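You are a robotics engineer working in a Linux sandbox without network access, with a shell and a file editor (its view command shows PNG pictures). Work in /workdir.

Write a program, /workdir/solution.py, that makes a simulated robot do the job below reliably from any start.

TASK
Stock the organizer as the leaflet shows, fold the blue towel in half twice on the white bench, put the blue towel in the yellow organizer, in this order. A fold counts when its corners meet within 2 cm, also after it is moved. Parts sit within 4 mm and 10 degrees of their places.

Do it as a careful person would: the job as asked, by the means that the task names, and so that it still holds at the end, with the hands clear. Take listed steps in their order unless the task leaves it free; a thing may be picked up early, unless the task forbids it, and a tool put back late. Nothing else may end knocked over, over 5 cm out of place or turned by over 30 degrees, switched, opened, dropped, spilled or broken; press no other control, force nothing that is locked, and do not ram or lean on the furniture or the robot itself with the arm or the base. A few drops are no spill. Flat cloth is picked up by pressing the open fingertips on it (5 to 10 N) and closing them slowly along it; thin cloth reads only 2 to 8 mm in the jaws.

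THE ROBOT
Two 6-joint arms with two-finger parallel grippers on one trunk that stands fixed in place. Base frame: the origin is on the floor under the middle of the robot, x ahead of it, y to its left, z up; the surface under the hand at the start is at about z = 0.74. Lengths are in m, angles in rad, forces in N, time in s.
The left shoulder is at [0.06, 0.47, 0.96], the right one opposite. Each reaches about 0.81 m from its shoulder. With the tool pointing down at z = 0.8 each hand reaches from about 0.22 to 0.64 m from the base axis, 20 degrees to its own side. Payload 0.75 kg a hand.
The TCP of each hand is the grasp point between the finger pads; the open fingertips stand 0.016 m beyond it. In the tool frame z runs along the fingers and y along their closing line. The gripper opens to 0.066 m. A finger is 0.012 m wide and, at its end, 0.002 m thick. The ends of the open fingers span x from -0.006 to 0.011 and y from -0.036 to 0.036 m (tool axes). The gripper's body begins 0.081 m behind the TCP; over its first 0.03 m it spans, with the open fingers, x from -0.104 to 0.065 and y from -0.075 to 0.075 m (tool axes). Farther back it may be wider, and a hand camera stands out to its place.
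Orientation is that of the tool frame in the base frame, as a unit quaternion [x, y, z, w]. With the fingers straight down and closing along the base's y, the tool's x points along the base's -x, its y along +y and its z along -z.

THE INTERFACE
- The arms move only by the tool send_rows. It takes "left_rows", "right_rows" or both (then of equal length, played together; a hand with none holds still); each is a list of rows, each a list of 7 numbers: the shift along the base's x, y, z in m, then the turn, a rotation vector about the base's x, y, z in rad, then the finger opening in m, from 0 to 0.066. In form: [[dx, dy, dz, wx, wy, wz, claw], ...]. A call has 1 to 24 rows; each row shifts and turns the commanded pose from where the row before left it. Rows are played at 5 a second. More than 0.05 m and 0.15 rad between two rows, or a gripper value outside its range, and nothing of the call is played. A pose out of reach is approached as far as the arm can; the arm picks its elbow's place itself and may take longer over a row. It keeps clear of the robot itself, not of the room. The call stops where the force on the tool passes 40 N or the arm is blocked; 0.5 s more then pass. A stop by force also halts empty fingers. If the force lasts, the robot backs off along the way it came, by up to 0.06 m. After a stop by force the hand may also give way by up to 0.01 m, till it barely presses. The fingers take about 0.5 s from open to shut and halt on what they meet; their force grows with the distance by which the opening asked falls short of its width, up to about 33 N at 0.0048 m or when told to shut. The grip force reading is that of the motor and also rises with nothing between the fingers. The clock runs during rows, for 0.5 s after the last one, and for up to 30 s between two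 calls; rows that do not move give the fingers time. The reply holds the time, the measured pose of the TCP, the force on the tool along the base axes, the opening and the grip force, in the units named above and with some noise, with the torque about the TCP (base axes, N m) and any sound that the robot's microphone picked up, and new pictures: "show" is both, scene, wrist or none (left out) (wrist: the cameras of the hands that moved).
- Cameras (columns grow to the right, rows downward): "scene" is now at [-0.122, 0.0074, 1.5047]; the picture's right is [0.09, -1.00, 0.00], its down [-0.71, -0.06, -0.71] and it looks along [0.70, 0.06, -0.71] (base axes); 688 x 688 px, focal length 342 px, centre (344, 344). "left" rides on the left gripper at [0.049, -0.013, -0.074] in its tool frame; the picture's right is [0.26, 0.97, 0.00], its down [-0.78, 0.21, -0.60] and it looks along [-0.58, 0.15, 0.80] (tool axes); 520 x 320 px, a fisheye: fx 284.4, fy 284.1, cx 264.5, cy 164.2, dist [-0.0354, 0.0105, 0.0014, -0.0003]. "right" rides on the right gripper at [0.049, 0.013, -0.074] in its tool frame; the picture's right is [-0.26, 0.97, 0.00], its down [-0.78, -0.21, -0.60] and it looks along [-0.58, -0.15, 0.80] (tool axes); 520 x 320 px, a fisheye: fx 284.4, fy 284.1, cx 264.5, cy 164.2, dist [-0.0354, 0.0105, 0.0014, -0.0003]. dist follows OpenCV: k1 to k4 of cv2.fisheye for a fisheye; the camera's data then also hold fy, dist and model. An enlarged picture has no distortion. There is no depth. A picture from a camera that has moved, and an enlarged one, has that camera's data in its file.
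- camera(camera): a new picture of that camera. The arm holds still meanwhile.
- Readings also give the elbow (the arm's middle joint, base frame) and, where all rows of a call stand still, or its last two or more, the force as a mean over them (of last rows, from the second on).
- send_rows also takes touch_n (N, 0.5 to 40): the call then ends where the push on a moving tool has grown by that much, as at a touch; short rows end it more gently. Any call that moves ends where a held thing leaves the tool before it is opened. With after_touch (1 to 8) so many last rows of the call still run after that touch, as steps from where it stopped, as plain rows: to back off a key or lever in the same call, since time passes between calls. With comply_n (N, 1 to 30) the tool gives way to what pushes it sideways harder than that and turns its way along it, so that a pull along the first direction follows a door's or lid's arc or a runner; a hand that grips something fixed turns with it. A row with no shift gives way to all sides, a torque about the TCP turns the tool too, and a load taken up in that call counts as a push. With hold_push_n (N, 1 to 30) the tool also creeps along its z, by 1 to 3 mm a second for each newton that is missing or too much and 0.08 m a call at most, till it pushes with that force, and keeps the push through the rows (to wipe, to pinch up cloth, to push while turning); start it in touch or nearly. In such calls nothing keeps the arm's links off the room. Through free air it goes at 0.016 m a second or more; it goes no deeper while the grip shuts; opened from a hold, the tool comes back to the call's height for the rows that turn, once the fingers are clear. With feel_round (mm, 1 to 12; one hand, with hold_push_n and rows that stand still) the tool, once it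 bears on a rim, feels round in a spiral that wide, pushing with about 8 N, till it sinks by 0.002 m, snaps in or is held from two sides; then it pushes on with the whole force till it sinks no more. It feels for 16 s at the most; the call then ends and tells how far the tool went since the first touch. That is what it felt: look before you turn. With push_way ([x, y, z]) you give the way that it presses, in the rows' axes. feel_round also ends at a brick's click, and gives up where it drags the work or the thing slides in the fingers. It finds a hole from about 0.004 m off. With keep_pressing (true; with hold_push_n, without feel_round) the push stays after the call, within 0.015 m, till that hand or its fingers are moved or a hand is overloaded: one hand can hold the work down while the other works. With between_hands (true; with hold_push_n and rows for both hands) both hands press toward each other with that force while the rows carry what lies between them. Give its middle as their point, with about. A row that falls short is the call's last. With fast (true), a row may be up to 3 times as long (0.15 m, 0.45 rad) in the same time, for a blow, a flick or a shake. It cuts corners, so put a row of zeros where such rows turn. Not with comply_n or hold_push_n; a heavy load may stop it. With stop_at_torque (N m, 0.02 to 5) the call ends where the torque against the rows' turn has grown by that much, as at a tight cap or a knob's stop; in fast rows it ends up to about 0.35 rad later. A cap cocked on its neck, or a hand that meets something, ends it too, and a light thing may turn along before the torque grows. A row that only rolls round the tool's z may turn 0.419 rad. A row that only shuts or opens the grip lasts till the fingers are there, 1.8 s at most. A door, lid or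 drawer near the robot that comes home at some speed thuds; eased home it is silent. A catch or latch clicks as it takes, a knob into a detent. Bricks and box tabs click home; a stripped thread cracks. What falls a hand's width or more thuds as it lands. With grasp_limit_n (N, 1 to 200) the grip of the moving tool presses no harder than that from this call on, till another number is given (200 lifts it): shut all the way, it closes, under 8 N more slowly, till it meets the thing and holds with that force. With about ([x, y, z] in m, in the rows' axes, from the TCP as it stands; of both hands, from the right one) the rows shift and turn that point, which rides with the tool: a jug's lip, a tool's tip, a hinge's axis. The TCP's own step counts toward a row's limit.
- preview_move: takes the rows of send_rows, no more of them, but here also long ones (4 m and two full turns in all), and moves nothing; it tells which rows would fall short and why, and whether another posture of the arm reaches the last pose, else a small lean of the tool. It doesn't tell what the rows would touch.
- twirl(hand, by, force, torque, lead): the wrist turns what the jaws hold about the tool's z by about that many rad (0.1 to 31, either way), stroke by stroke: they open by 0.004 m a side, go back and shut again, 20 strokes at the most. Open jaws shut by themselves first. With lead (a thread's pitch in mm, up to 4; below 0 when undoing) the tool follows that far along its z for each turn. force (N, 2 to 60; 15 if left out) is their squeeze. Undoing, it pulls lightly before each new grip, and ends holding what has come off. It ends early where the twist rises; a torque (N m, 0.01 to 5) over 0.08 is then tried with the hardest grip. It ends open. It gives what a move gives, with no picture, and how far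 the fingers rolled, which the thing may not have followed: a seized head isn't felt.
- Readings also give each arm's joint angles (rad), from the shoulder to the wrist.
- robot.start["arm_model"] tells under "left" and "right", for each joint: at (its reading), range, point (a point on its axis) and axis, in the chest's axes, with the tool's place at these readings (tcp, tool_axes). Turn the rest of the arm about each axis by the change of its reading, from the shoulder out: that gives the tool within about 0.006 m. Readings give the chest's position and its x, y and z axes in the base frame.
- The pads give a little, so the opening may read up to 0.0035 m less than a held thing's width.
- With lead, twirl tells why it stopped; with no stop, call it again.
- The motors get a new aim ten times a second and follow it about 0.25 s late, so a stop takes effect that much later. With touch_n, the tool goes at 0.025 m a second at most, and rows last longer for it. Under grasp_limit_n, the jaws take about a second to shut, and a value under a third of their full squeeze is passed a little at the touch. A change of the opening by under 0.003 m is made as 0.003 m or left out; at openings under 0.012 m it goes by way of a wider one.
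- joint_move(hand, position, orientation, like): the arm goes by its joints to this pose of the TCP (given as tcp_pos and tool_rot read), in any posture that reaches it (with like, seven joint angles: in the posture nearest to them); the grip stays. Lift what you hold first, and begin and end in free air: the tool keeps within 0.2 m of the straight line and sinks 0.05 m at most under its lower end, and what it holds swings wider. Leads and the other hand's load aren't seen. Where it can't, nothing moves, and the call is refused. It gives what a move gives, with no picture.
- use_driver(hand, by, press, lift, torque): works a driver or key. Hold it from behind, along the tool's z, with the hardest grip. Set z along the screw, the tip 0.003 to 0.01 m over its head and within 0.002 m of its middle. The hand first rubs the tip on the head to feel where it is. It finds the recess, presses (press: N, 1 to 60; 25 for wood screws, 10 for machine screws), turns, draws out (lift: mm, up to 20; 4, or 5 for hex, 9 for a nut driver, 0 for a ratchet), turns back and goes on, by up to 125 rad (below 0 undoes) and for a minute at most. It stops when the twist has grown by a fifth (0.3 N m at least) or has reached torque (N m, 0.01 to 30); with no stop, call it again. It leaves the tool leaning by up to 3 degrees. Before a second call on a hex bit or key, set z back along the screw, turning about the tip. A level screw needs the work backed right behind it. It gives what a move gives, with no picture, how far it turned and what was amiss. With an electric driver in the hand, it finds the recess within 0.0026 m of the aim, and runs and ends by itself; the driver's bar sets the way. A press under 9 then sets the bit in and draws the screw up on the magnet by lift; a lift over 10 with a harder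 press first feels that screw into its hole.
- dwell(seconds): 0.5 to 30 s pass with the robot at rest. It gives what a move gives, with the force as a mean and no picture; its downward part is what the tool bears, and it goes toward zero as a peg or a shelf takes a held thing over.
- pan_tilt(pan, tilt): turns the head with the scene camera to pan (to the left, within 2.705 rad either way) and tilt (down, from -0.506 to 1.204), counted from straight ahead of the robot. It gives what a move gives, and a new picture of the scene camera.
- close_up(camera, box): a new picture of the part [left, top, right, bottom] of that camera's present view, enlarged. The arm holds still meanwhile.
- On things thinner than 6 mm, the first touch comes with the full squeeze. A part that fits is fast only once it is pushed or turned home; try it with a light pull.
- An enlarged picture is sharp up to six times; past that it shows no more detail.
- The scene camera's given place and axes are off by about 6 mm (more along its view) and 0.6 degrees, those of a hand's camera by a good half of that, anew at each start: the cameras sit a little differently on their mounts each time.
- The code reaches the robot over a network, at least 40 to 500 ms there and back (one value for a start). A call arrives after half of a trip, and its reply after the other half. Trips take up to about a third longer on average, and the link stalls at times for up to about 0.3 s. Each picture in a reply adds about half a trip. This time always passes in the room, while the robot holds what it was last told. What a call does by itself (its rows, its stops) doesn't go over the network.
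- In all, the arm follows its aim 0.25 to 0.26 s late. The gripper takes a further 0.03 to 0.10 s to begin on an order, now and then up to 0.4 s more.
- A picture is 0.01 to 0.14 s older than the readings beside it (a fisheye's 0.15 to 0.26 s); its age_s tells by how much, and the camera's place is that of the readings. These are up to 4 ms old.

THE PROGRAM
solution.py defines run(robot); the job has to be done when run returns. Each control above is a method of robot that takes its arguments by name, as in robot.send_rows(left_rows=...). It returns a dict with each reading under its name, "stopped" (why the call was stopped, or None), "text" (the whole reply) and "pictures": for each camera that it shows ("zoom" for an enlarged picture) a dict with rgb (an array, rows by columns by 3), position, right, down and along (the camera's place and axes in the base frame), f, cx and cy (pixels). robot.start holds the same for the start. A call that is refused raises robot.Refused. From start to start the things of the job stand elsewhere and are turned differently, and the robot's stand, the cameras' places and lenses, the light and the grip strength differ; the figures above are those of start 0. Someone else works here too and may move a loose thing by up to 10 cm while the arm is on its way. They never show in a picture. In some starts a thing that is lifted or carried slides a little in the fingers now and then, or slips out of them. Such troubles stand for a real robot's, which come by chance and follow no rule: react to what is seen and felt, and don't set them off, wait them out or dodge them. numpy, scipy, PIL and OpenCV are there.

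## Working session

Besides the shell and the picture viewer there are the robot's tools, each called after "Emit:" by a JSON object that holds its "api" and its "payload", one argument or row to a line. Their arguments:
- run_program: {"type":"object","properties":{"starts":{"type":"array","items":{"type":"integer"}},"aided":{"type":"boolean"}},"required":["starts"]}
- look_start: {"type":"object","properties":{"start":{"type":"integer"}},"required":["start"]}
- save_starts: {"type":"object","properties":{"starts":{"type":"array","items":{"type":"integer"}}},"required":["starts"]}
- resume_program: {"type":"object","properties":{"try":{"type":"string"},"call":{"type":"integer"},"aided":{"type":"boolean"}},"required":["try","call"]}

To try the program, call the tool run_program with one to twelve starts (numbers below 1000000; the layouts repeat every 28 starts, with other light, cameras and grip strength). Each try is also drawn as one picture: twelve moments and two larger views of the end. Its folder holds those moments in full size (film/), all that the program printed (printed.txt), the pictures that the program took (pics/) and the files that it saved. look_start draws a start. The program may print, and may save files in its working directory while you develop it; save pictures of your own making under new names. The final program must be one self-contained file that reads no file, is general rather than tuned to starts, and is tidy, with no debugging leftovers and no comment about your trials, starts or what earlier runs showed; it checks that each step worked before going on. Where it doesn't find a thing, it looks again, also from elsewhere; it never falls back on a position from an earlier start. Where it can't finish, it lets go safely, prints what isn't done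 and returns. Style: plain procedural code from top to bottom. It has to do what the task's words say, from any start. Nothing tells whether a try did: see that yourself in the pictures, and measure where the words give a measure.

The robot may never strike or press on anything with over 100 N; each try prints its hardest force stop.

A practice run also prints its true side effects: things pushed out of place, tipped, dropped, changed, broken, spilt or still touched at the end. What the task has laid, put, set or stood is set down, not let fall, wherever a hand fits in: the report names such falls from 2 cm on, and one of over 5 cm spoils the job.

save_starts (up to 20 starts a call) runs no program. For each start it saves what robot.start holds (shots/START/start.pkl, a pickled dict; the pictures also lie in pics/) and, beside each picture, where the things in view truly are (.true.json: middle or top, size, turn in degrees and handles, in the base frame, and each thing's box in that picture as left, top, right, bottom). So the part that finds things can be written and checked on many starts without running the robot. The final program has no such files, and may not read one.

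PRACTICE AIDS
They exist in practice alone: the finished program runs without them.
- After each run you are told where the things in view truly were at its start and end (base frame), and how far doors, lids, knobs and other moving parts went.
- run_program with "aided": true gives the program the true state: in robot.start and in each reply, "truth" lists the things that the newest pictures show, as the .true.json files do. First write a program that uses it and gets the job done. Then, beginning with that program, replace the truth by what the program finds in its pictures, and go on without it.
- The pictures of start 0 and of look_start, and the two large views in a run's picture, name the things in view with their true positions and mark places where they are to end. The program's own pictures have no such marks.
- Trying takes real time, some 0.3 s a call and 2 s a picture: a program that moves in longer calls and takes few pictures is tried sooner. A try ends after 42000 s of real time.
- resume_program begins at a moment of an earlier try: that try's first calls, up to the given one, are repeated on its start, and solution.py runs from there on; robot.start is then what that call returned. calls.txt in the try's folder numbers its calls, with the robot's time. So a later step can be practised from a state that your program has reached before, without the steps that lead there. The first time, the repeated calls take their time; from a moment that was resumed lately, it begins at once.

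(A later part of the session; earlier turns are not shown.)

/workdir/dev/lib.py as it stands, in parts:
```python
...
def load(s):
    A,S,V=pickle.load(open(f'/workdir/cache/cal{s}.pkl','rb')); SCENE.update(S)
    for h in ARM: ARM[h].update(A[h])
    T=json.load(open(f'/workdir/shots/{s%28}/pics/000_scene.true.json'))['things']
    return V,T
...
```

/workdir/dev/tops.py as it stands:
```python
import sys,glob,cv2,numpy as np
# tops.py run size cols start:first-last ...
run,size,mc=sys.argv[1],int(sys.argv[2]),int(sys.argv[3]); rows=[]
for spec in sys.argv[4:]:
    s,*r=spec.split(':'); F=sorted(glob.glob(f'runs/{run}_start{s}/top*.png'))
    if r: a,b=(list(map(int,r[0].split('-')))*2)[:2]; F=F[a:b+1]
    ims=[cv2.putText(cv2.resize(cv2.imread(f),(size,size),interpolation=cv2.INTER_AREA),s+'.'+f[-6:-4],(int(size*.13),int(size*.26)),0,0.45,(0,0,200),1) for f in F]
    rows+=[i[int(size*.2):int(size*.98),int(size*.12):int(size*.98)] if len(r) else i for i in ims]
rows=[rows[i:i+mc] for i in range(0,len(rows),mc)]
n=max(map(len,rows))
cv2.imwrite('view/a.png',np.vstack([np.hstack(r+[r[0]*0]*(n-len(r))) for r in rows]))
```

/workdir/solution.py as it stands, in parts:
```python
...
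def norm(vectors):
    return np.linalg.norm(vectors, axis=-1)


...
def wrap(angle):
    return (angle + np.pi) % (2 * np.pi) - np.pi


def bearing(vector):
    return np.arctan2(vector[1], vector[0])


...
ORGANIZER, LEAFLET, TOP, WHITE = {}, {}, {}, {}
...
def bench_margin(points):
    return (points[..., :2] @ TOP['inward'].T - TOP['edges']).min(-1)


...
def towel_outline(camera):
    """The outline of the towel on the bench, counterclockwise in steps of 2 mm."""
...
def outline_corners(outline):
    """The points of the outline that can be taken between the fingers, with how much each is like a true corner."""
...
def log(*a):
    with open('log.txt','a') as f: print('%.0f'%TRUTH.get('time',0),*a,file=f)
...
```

```bash
cd /workdir; cat > dev/nc.py <<'E'
import sys,glob,pickle,re,os
os.chdir('/tmp'); exec(open('/workdir/solution.py').read())
rows=[]
for r in sys.argv[1:]:
  for d in sorted(glob.glob(f'/workdir/runs/{r}_start*')):
    T=[l.split() for l in open(d+'/log.txt') if ' TOP ' in l]
    for i,w in enumerate(T):
        if w[3]!='end': continue
        D=pickle.load(open(d+'/top%02d.pkl'%int(w[2]),'rb'))
        if list(D['tips'])!=['right'] or D['tips']['right'][2]>0.8: continue
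        TOP.update(D['top']); o=towel_outline(D['cam']); h=D['tips']['right'][:2]
        ang=lambda c: wrap(bearing(c['point']-h)-np.pi/2)
        C=sorted([c for c in outline_corners(o) if norm(c['point']-h)>0.17 and c['quality']>0.12 and ang(c)>0.35],key=lambda c:-ang(c)-0.15*c['quality'])
        k=np.argmin(norm(D['tc'][:,:2]-h)); dk=norm(D['tc'][k,:2]-h); want=D['tc'][k^1]
        nxt=[x[3]+(x[4][:4] if x[3] in('laid','pair') else '') for x in T[i+1:i+4]]
        s=''
        if C: c=C[0]; s='d%d a%.2f q%.2f m%d err%d'%(1e3*norm(c['point']-h),ang(c),c['quality'],1e3*bench_margin(c['point']),1e3*norm(want[:2]-c['point']))
        rows.append((T[i-1][3],'E%d'%(round(TOP['edges'][0]/0.05)*50),f"{r[-1]}s{d.split('start')[-1]}.{w[2]}",'x%d'%(1e3*(h[0]-TOP['edges'][0])),'hold%d'%(1e3*dk),'want m%d y%d z%d'%(1e3*bench_margin(want),1e3*want[1],1e3*want[2]-740),'|',s,'|',' '.join(nxt)))
for r in sorted(rows): print(*r)
E
python3 dev/nc.py 123 124
```

```text
end E250 3s1.33 x299 hold15 want m147 y197 z1 | d256 a0.90 q1.00 m95 err58 | laid327 end end
end E250 3s1.37 x295 hold32 want m123 y167 z11 | d218 a0.84 q0.53 m131 err7 | laid237 pull pair0.96
end E250 3s15.33 x296 hold6 want m99 y207 z1 | d268 a0.81 q0.72 m101 err1 | laid299 fold F1
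end E250 3s15.41 x292 hold11 want m77 y205 z1 | d280 a0.86 q1.00 m78 err1 | end end laid294
end E250 3s15.43 x295 hold11 want m83 y189 z9 | d267 a0.87 q0.87 m89 err6 | laid294 fold F1
end E250 3s15.5 x297 hold37 want m156 y150 z1 | d206 a0.83 q0.23 m143 err14 | laid247 pair0.68 laid238
end E250 3s24.14 x313 hold31 want m94 y179 z9 | d267 a0.91 q0.83 m102 err8 | laid294 end end
end E250 3s24.18 x312 hold58 want m119 y234 z1 | d285 a0.72 q0.99 m123 err3 | laid286 pair0.33 laid263
end E250 3s24.30 x309 hold26 want m130 y181 z1 | d243 a0.90 q0.15 m119 err17 | laid295 pair0.95 end
end E250 3s24.34 x312 hold15 want m133 y230 z1 | d275 a0.70 q1.00 m136 err2 | end end laid291
end E250 3s24.36 x313 hold15 want m112 y210 z1 | d271 a0.82 q0.64 m115 err2 | laid291 fold
end E250 3s26.14 x291 hold2 want m67 y180 z6 | d274 a0.94 q0.94 m69 err2 | laid299 fold F1
end E250 3s26.24 x294 hold30 want m120 y156 z2 | d284 a0.80 q0.83 m89 err68 | laid328 end laid294
end E250 3s26.38 x293 hold4 want m103 y188 z8 | d252 a0.83 q0.82 m107 err4 | laid300 fold F1
end E250 3s26.6 x295 hold10 want m79 y172 z9 | d261 a0.94 q0.29 m83 err5 | laid295 fold F1
end E250 3s4.14 x293 hold9 want m72 y187 z1 | d273 a0.93 q0.88 m73 err2 | laid294 pair0.54 laid295
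end E250 3s4.24 x296 hold39 want m118 y100 z6 | d192 a1.13 q0.75 m122 err3 | laid285 pull fold
end E250 3s4.33 x294 hold24 want m114 y173 z11 | d232 a0.85 q0.29 m119 err4 | laid294 fold F1
end E250 3s8.12 x290 hold5 want m88 y201 z8 | d266 a0.82 q0.48 m94 err5 | laid298 pair0.83 laid292
end E250 3s8.24 x291 hold4 want m152 y220 z1 | d309 a0.84 q0.70 m59 err93 | laid333 end laid291
end E250 3s8.8 x292 hold19 want m185 y67 z11 |  | end end end
end E250 4s0.11 x290 hold20 want m103 y177 z13 | d237 a0.84 q0.75 m110 err7 | laid296 fold F1
end E250 4s0.19 x296 hold5 want m189 y84 z5 |  | end end end
end E250 4s0.22 x291 hold21 want m95 y206 z4 | d264 a0.80 q0.95 m98 err3 | laid208 end end
end E250 4s0.25 x289 hold10 want m82 y193 z7 | d266 a0.84 q0.93 m87 err6 | laid298 fold F1
end E250 4s0.6 x288 hold35 want m100 y183 z1 | d248 a0.83 q0.80 m101 err2 | laid159 end hang
end E250 4s12.12 x293 hold18 want m110 y172 z9 | d237 a0.86 q0.70 m115 err5 | laid84 end end
end E250 4s12.15 x295 hold26 want m112 y213 z1 | d264 a0.76 q0.91 m113 err0 | end end laid272
end E250 4s12.17 x300 hold59 want m45 y145 z1 | d282 a1.11 q0.91 m47 err2 | laid272 end end
end E250 4s12.29 x296 hold15 want m140 y168 z1 | d300 a0.72 q0.82 m98 err86 | laid331 end laid296
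end E250 4s12.5 x293 hold33 want m88 y114 z12 | d231 a1.13 q0.16 m85 err8 | laid301 fold F1
end E250 4s15.26 x300 hold98 want m165 y3 z1 |  | end end end
end E250 4s15.28 x297 hold118 want m184 y84 z6 | d310 a0.66 q0.94 m103 err193 | end end end
end E250 4s15.34 x303 hold25 want m120 y133 z17 | d222 a0.95 q0.49 m121 err12 | laid197 end end
end E250 4s2.13 x291 hold2 want m87 y205 z1 | d274 a0.83 q0.72 m89 err2 | laid292 fold F1
end E250 4s2.20 x294 hold73 want m164 y101 z1 | d322 a0.72 q1.00 m81 err181 | end end laid286
end E250 4s2.22 x298 hold73 want m180 y121 z1 | d326 a0.79 q0.99 m65 err167 | laid286 end end
end E250 4s2.27 x302 hold25 want m387 y60 z1 | d254 a0.47 q0.75 m186 err270 | end hang end
end E250 4s2.32 x293 hold14 want m103 y167 z17 | d230 a0.98 q0.28 m102 err17 | laid246 end end
end E250 4s2.36 x294 hold5 want m123 y179 z18 | d223 a0.88 q0.23 m123 err15 | 
end E250 4s24.17 x317 hold21 want m219 y158 z1 | d274 a0.63 q0.80 m155 err101 | end hang end
end E250 4s24.21 x315 hold29 want m198 y196 z15 | d179 a0.79 q0.66 m188 err56 | end end laid210
end E250 4s24.23 x312 hold30 want m136 y162 z17 | d219 a0.85 q0.30 m147 err10 | laid210 end end
end E250 4s24.27 x318 hold36 want m170 y185 z1 | d224 a0.71 q0.64 m171 err3 | hang end end
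end E250 4s24.33 x313 hold10 want m199 y167 z6 | d185 a0.63 q0.64 m204 err4 | end
end E250 4s26.11 x293 hold21 want m167 y102 z2 |  | laid195 end end
end E250 4s26.14 x293 hold8 want m98 y192 z1 | d256 a0.85 q0.54 m101 err2 | end end laid335
end E250 4s26.16 x292 hold15 want m166 y144 z1 | d313 a0.72 q0.84 m85 err137 | laid335 end laid294
end E250 4s26.26 x293 hold15 want m122 y155 z12 | d213 a0.87 q0.67 m129 err8 | laid303 fold F1
end E250 4s3.13 x289 hold20 want m209 y246 z37 | d287 a0.82 q0.80 m77 err135 | laid331 end laid298
end E250 4s3.32 x289 hold17 want m209 y29 z47 | d291 a0.70 q1.00 m100 err237 | end end end
end E250 4s3.34 x289 hold46 want m204 y26 z7 | d300 a0.68 q1.00 m99 err246 | end end laid157
end E250 4s3.36 x291 hold45 want m237 y45 z64 | d299 a0.69 q1.00 m99 err244 | laid157 end hang
end E250 4s4.15 x293 hold0 want m106 y168 z6 | d235 a0.89 q0.88 m110 err3 | laid229 end end
end E250 4s4.19 x296 hold0 want m109 y176 z5 | d240 a0.86 q0.70 m113 err3 | laid293 pair0.74 laid292
end E300 3s11.22 x290 hold1 want m134 y196 z4 | d313 a0.79 q0.96 m66 err75 | laid332 end laid293
end E300 3s11.36 x293 hold0 want m98 y161 z1 | d300 a0.82 q0.80 m71 err57 | laid334 end
end E300 3s11.5 x290 hold33 want m148 y96 z1 | d230 a0.78 q0.67 m126 err77 | laid295 pull pair0.73
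end E300 3s20.17 x290 hold20 want m261 y17 z14 | d244 a0.91 q0.95 m97 err211 | laid122 end end
end E300 3s20.20 x290 hold24 want m196 y29 z1 | d265 a0.85 q0.87 m92 err181 | laid154 hang end
end E300 3s20.26 x290 hold92 want m150 y74 z12 | d171 a1.05 q0.13 m141 err12 | laid206 end end
end E300 3s20.29 x290 hold10 want m129 y163 z2 | d270 a0.81 q0.85 m95 err44 | laid131 end end
end E300 3s20.32 x287 hold44 want m155 y128 z4 | d308 a0.73 q0.49 m81 err127 | hang end end
end E300 3s20.35 x291 hold42 want m68 y134 z10 | d255 a1.02 q0.48 m73 err5 | laid133 end end
end E300 3s20.38 x290 hold7 want m104 y128 z1 | d223 a0.97 q0.80 m105 err1 | laid112 end end
end E300 3s20.41 x291 hold60 want m211 y38 z20 | d276 a0.86 q0.66 m81 err191 | 
end E300 4s20.16 x289 hold7 want m68 y81 z1 | d235 a1.21 q0.88 m69 err0 | hang end end
end E300 4s20.20 x291 hold59 want m208 y60 z20 | d256 a0.78 q0.61 m111 err156 | laid173 end end
end E300 4s20.24 x288 hold18 want m172 y77 z2 | d269 a0.73 q0.95 m109 err141 | laid238 end laid190
end E300 4s20.32 x295 hold34 want m118 y84 z1 | d193 a1.12 q0.87 m120 err1 | laid124 end
end E300 4s20.8 x290 hold18 want m111 y170 z1 | d246 a0.80 q0.60 m112 err1 | laid241 hang end
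end E300 4s25.13 x287 hold5 want m57 y176 z1 | d283 a0.95 q1.00 m58 err1 | laid297 fold F1
end E300 4s25.20 x284 hold27 want m107 y136 z1 | d221 a0.93 q0.62 m108 err1 | laid235 end end
end E300 4s25.24 x285 hold20 want m217 y207 z1 | d270 a0.51 q0.94 m155 err74 | end end end
end E300 4s25.26 x284 hold19 want m158 y218 z1 | d317 a0.60 q1.00 m108 err72 | end end end
end E300 4s25.29 x289 hold19 want m221 y179 z17 | d258 a0.46 q0.82 m175 err75 | end hang end
end E300 4s25.33 x287 hold11 want m134 y150 z1 | d309 a0.81 q0.80 m66 err98 | laid334 end
end E300 4s7.14 x293 hold3 want m145 y230 z4 | d263 a0.94 q0.96 m79 err92 | laid199 end end
end E300 4s7.17 x286 hold27 want m152 y143 z11 | d275 a0.77 q0.83 m96 err91 | laid338 end laid302
end E300 4s7.28 x289 hold5 want m93 y173 z9 | d296 a0.78 q0.73 m80 err53 | laid333 end laid295
end E300 4s7.3 x290 hold20 want m92 y169 z1 | d248 a0.92 q0.75 m93 err0 | laid158 end end
end E300 4s7.6 x286 hold13 want m27 y-42 z7 | d311 a1.95 q0.90 m-3 err61 | end end laid292
end E300 4s7.8 x289 hold16 want m129 y209 z20 | d306 a0.77 q1.00 m75 err59 | laid292 end laid286
end E350 3s13.16 x272 hold36 want m69 y115 z2 | d244 a0.96 q1.00 m71 err1 | laid210 end end
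end E350 3s13.19 x271 hold40 want m103 y106 z9 | d317 a0.74 q0.96 m54 err116 | laid216 end hang
end E350 3s13.24 x272 hold27 want m78 y137 z12 | d256 a0.85 q0.23 m78 err9 | laid292 fold F1
end E350 3s13.7 x272 hold12 want m60 y146 z1 | d268 a0.89 q0.99 m62 err1 | laid293 fold F1
end E350 3s21.14 x276 hold56 want m75 y182 z1 | d284 a0.77 q0.93 m76 err1 | laid302 fold F1
end E350 3s21.22 x277 hold4 want m93 y162 z13 | d261 a0.76 q0.13 m96 err8 | laid292 pull fold
end E350 3s21.37 x276 hold18 want m53 y113 z2 | d258 a1.02 q1.00 m56 err2 | laid205 end end
end E350 3s21.40 x273 hold3 want m70 y149 z6 | d262 a0.85 q0.78 m75 err5 | laid296 fold
end E350 3s21.5 x274 hold17 want m75 y107 z1 | d236 a0.99 q0.78 m76 err1 | laid289 hang end
end E350 3s21.9 x275 hold5 want m82 y155 z1 | d311 a0.75 q0.75 m62 err54 | laid278 end laid198
end E350 3s6.10 x234 hold5 want m8 y189 z1 | d278 a0.94 q0.89 m9 err2 | end end end
end E350 3s6.12 x213 hold5 want m0 y204 z1 | d278 a0.87 q0.82 m0 err0 | end end laid292
end E350 3s6.14 x236 hold5 want m31 y199 z1 | d268 a0.87 q0.69 m31 err1 | laid292 pull hang
end E350 3s6.19 x238 hold6 want m38 y200 z2 | d264 a0.85 q0.66 m39 err1 | laid293 pull hang
end E350 3s6.25 x214 hold26 want m123 y45 z12 | d277 a0.53 q0.65 m73 err221 | end end laid229
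end E350 3s6.27 x215 hold27 want m140 y111 z11 | d279 a0.78 q0.96 m18 err164 | laid229 end end
end E350 3s6.31 x236 hold11 want m105 y189 z3 | d309 a0.72 q0.99 m32 err96 | end hang end
end E350 3s6.36 x239 hold23 want m120 y104 z16 |  | laid216 end end
end E350 3s9.19 x274 hold4 want m75 y154 z1 | d261 a0.85 q0.76 m78 err4 | laid295 fold F1
end E350 3s9.38 x274 hold10 want m84 y136 z9 | d239 a0.86 q0.47 m92 err7 | laid295 fold F1
end E350 4s6.17 x229 hold33 want m46 y167 z1 | d325 a0.81 q0.90 m-6 err103 | laid100 end end
end E350 4s6.25 x227 hold8 want m28 y211 z13 | d270 a0.82 q0.18 m29 err9 | laid293 hang end
end E350 4s6.29 x202 hold20 want m-1 y224 z4 | d274 a0.81 q0.76 m2 err3 | end end end
end E350 4s6.31 x228 hold20 want m1 y195 z9 | d273 a0.94 q0.47 m8 err6 | end end
end E350 4s6.33 x228 hold23 want m4 y200 z7 | d273 a0.92 q0.69 m10 err5 | 
laid E250 3s1.35 x345 hold17 want m98 y-20 z1 | d251 a1.71 q0.93 m96 err3 | end end laid237
laid E250 3s15.13 x340 hold16 want m90 y18 z10 | d244 a1.58 q0.76 m96 err5 | laid296 fold F1
laid E250 3s15.3 x342 hold23 want m166 y-46 z1 | d190 a1.94 q0.93 m165 err2 | end end laid247
laid E250 3s15.9 x342 hold26 want m368 y254 z1 | d303 a1.58 q0.77 m39 err406 | laid332 pair0.19 laid334
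laid E250 3s24.16 x359 hold10 want m376 y299 z15 | d321 a0.72 q1.00 m147 err233 | end end laid286
laid E250 3s24.22 x361 hold12 want m112 y2 z1 | d247 a1.62 q0.99 m114 err2 | laid297 fold F1
laid E250 3s24.6 x354 hold3 want m117 y25 z1 | d252 a1.56 q0.99 m101 err15 | laid293 fold F1
laid E250 3s26.26 x340 hold30 want m93 y-14 z1 | d247 a1.69 q0.95 m94 err1 | laid294 fold F1
laid E250 3s26.3 x293 hold62 want m154 y88 z4 | d289 a0.65 q0.99 m118 err167 | laid211 end end
laid E250 3s4.4 x340 hold14 want m113 y14 z9 | d223 a1.59 q0.76 m116 err4 | laid294 pair0.86 laid293
laid E250 3s8.26 x338 hold6 want m94 y-12 z5 | d243 a1.68 q0.97 m96 err3 | laid291 fold F1
laid E250 4s12.19 x340 hold51 want m372 y298 z1 | d197 a1.94 q0.89 m155 err412 | end hang end
laid E250 4s12.3 x294 hold27 want m94 y-56 z1 | d220 a1.96 q0.43 m89 err7 | end end laid301
laid E250 4s12.31 x340 hold12 want m64 y15 z1 | d274 a1.58 q0.96 m66 err1 | laid296 pair0.32 laid294
laid E250 4s15.3 x343 hold34 want m211 y7 z1 | d182 a1.65 q0.21 m161 err50 | laid289 fold F1
laid E250 4s2.24 x336 hold72 want m182 y-48 z2 | d357 a0.79 q0.95 m82 err334 | end end end
laid E250 4s2.34 x346 hold6 want m314 y252 z21 | d315 a1.00 q0.99 m79 err244 | end end
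laid E250 4s26.18 x337 hold18 want m63 y11 z2 | d273 a1.60 q1.00 m64 err1 | laid294 fold F1
laid E250 4s26.3 x341 hold1 want m76 y43 z2 | d264 a1.50 q0.98 m77 err1 | laid293 fold F1
laid E250 4s3.15 x330 hold24 want m67 y-4 z2 | d264 a1.66 q0.99 m67 err0 | laid298 fold F1
laid E250 4s4.17 x343 hold0 want m361 y263 z1 | d196 a1.89 q0.69 m157 err368 | end end laid293
laid E250 4s4.7 x342 hold11 want m66 y-17 z1 | d276 a1.70 q1.00 m67 err1 | laid294 fold F1
laid E300 3s11.24 x307 hold0 want m78 y-34 z2 | d232 a1.74 q0.92 m78 err1 | laid293 fold F1
laid E300 3s11.3 x307 hold15 want m160 y-75 z1 | d172 a2.09 q0.92 m158 err2 | end end laid295
laid E300 3s11.38 x305 hold2 want m68 y-26 z1 | d239 a1.70 q0.94 m67 err1 | 
laid E300 3s20.3 x303 hold25 want m324 y262 z1 | d237 a1.69 q0.36 m67 err389 | laid330 pair0.30 laid336
laid E300 3s20.7 x304 hold11 want m36 y-16 z6 | d265 a1.65 q0.86 m40 err3 | laid303 fold F1
laid E300 4s20.26 x304 hold32 want m296 y176 z2 | d272 a1.72 q0.93 m35 err336 | laid190 end end
laid E300 4s20.3 x289 hold27 want m96 y150 z6 | d239 a0.91 q0.84 m101 err4 | laid229 end laid284
laid E300 4s20.5 x304 hold28 want m312 y239 z14 | d292 a1.54 q0.71 m12 err378 | laid284 end end
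laid E300 4s25.22 x306 hold21 want m333 y259 z1 | d305 a1.48 q0.97 m2 err396 | end end end
laid E300 4s25.35 x305 hold10 want m36 y20 z1 | d267 a1.55 q1.00 m38 err3 | 
laid E300 4s7.10 x298 hold16 want m121 y25 z18 | d177 a1.50 q0.29 m121 err1 | laid286 pair0.73 end
laid E300 4s7.19 x297 hold23 want m96 y-22 z12 | d217 a1.77 q0.21 m84 err11 | laid302 pair0.92 laid294
laid E300 4s7.30 x294 hold10 want m45 y20 z9 | d262 a1.54 q0.15 m32 err13 | laid295 fold
laid E350 3s13.13 x272 hold31 want m106 y135 z14 | d279 a0.76 q0.80 m78 err52 | laid224 end end
laid E350 3s13.3 x275 hold12 want m80 y168 z2 | d273 a0.78 q0.76 m82 err1 | laid296 hang end
laid E350 3s21.11 x274 hold8 want m132 y24 z1 | d209 a1.40 q0.16 m68 err65 | laid198 end end
laid E350 3s21.3 x277 hold27 want m231 y200 z3 | d267 a1.78 q0.99 m15 err354 | end end laid289
laid E350 3s9.3 x275 hold13 want m60 y-71 z5 | d216 a1.81 q0.92 m65 err5 | laid277 pull pair0.88
```

```bash
cd /workdir; python3 dev/tops.py 123 260 7 20:16-43
```

```text
(no output)
```

View /workdir/view/a.png

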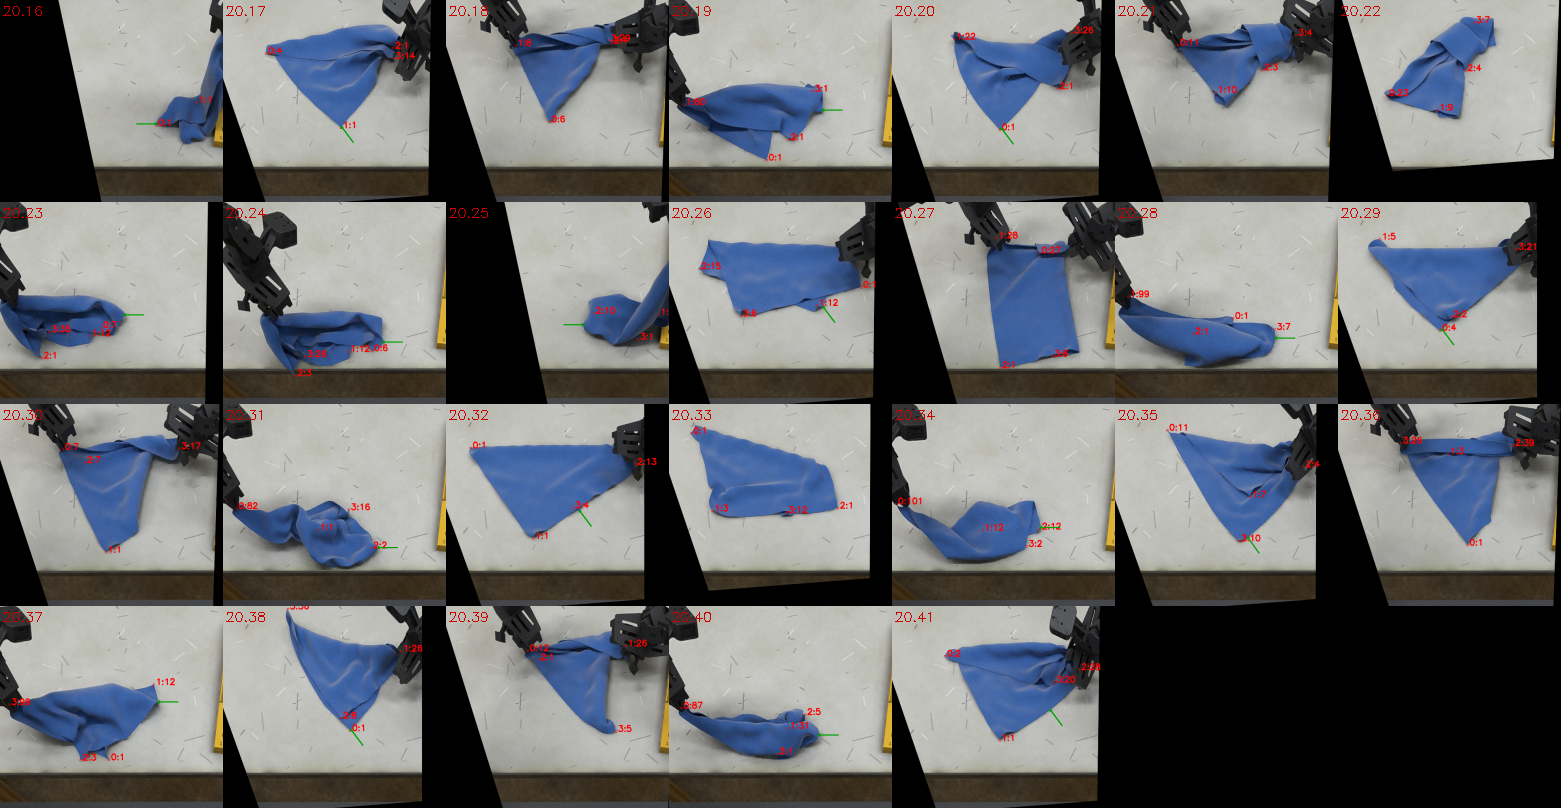

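```bash
cd /workdir; grep -l "fast=True" dev/*.py; python3 dev/tops.py 124 260 7 20:1-35
```

```text
dev/e2.py
dev/e29.py
dev/e31.py
dev/old_p5_073.py
dev/old_p5_080.py
dev/old_p5_081.py
dev/old_p5_082.py
```

View /workdir/view/a.png

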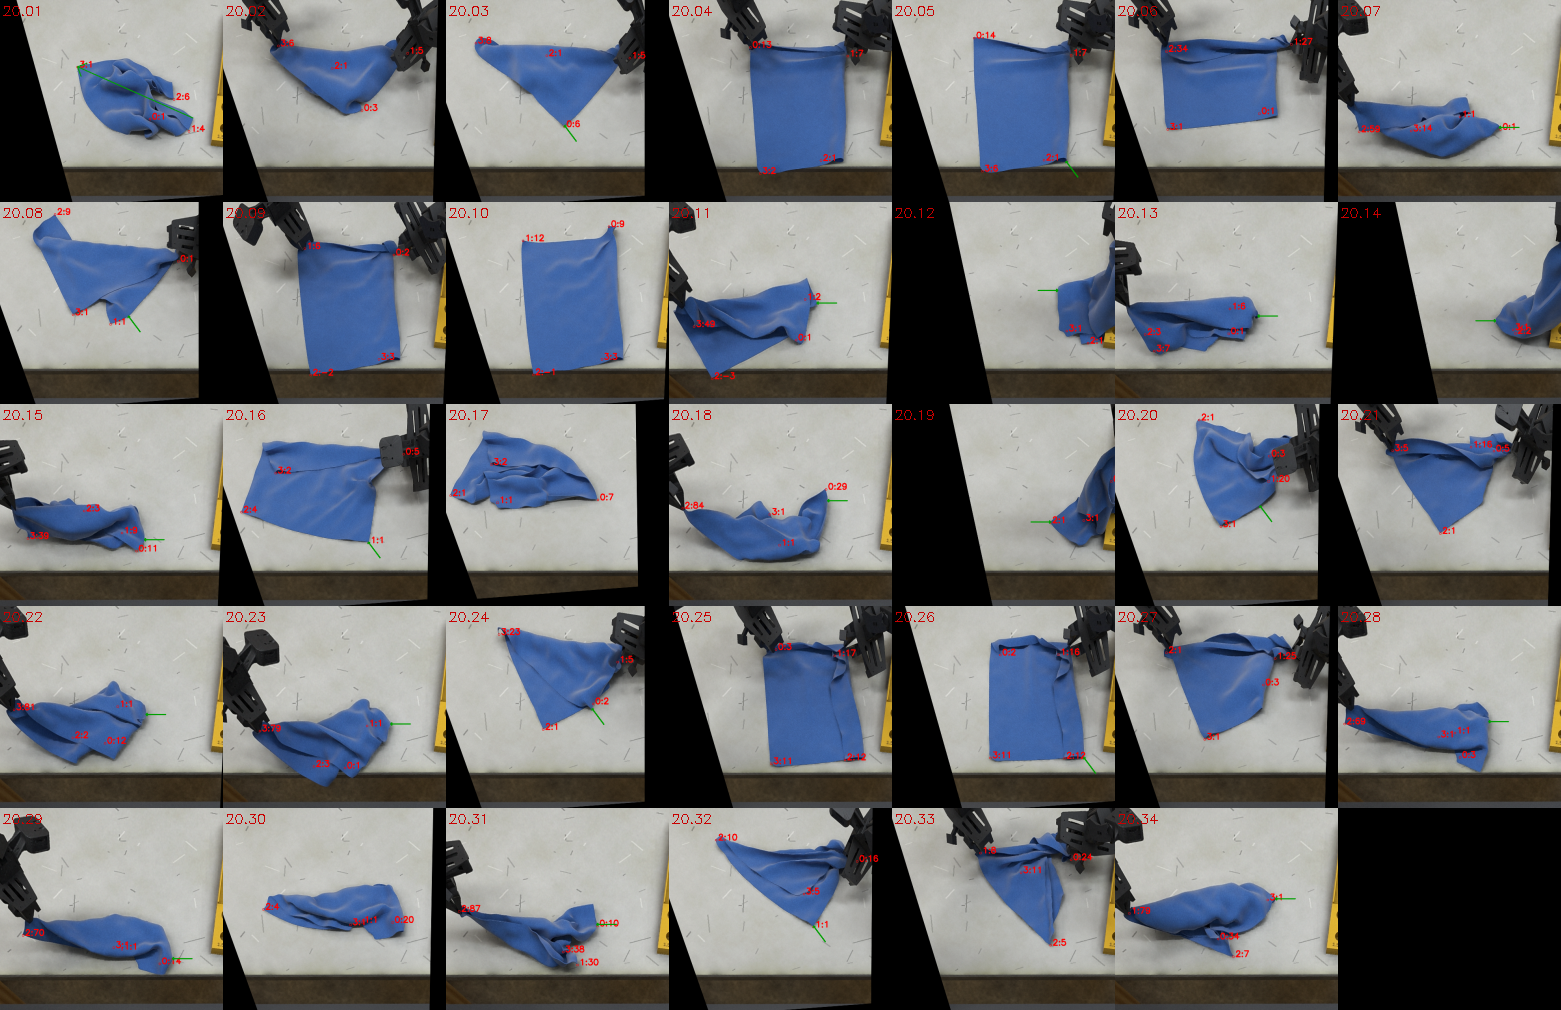

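```bash
cd /workdir; python3 dev/tops.py 123 260 7 6:1-28; grep -n -i "push\|slide" runs/124_start6/log.txt | head; sed -n 60,140p dev/p4_slide.py
```

```text
2:19   pushed left [9, -42, -1] [-2, 203, -1] [ 8.5 -3.9 -1.7]
5:34   pushed left [13, -115, -2] [-1, 88, -2] [ 16.7 -11.7  -4.1]
7:48   pushed left [26, -78, -1] [10, 11, -1] [-22.3  21.2   8.8]
            yaws = ORGANIZER['pose'][2] + gone * (weight @ across - place) / SPIN
            centres = on_organizer(weight, 0)[:2] + 0.003 * (np.cumsum(heading(yaws + side), 1).T - heading(yaws[0] + side))
            poses = np.column_stack([centres - rot_z(yaws)[:, :2, :2] @ weight, yaws])
            touches = on_organizer(place * across - HALF_ORGANIZER * normal, BENCH + 0.006, poses)
            steps = np.unique(np.searchsorted(np.cumsum(norm(np.diff(touches, axis=0))), np.arange(0, 0.4, 0.014))[:-1])
            for lean in (0.5, 0.8):
                axes = tool(yaws[steps] + side, lean)
                yield touches[steps] - np.einsum('nij,nj->ni', axes, low_tip(axes)), axes, poses[steps]


def best_push(cost):
    """The hand and the path of the push that lowers a cost of the organizer's pose the most, or None."""
    corners, heights = organizer_corners(), widened(height_map(), 0.004)
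    room = min(leaflet_gap(corners).min() - 0.005, 0.015), min(bench_margin(corners).min() - 0.003, -0.03)
    best = (cost(ORGANIZER['pose'][None])[0] - 0.012, None)
    for positions, axes, poses in possible_pushes():
        corners, start = organizer_corners(poses), positions[0] - 0.022 * unit(axes[0, :, 2] * [1, 1, 0])
        doubt = 0.025 * np.abs(poses[:, 2] - poses[0, 2])
        free = (leaflet_gap(corners).min(1) > room[0] + doubt) & (bench_margin(corners).min(1) > room[1] + doubt)
        crowded = max(sunk(heights, gripper_points(OPEN), start, axes[0]), 0)
        for hand in ARM:
            fine = np.cumprod(free & reaches(hand, positions, axes) & reaches(hand, start, axes[0])) > 0
            costs = cost(poses) + doubt + 0.3 * (strain(hand, positions, axes) + crowded) + 10 * ~fine
            if costs.min() < best[0] and leaflet_gap(start - 0.15 * axes[0, :, 2]) > 0.06:
                best = (costs.min(), (hand, [(start, axes[0])] + list(zip(positions, axes))[:np.argmin(costs) + 1], poses[np.argmin(costs)]))
    return best[1]


def find_organizer_again(robot, near):
    stand_aside(robot)
    for half in (0.3, 0.45):
        pose = find_organizer(scene_look(robot, near, half))
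        if pose is not None:
            return place_organizer(pose)
    raise GiveUp('the organizer is not to be seen')


def slide_organizer(robot, cost, tries, left_behind):
    """Pushes the organizer till the cost of its pose is low, adding the poses that it is pushed from to a list."""
    for _ in range(tries):
        push = best_push(cost) if cost(ORGANIZER['pose'][None])[0] > 0.03 else None
        if push is None:
            break
        hand, path, expected = push
        if travel(robot, hand, path[0], height_map(), grip=OPEN):
            left_behind.append(ORGANIZER['pose'])
            follow(robot, {hand: path[1:]})
            log('  pushed', hand, mm(tcp(hand)[0] - path[0][0]), mm(tcp(hand)[0] - path[-1][0]), ARM[hand]['force'])
            position, axes = tcp(hand)
            move(robot, hand, position - 0.025 * axes[:, 2], axes)
        before = ORGANIZER['pose']  #dev
        find_organizer_again(robot, (ORGANIZER['pose'][:2] + expected[:2]) / 2)
        log('  slid', mm(ORGANIZER['pose'] - before), 'of', mm(expected - before), 'now', ORGANIZER['pose'], 'left', mm(organizer_corners()[:, 1].max()))


def make_room(robot, way_back):
    """Slides the organizer to the right, so that both hands reach the free part of the bench, and notes the way back."""
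    def cost(poses):
        in_the_way = np.maximum(organizer_corners(poses)[..., 1].max(1) + 0.09, 0)
        too_far = np.maximum(poses[:, 0] + TRAY[0] * np.cos(poses[:, 2]) - 0.57, 0)
        return in_the_way * (1 + np.abs(wrap(4 * poses[:, 2])) / 3) + 0.5 * too_far

    look_over_bench(robot)
    slide_organizer(robot, cost, 5, way_back)


def slide_back(robot, way_back):
    """Slides the organizer back through the poses that it was pushed from. Tells whether it ends near the first."""
    def cost(poses):
        return norm(poses[:, :2] - way_back[-1][:2]) + 0.12 * np.abs(wrap(poses[:, 2] - way_back[-1][2]))

    while way_back:
        slide_organizer(robot, cost, 1 if way_back[1:] else 4, [])
        if not way_back[1:]:
            return cost(ORGANIZER['pose'][None])[0] < 0.05
        way_back.pop()
    return True
```

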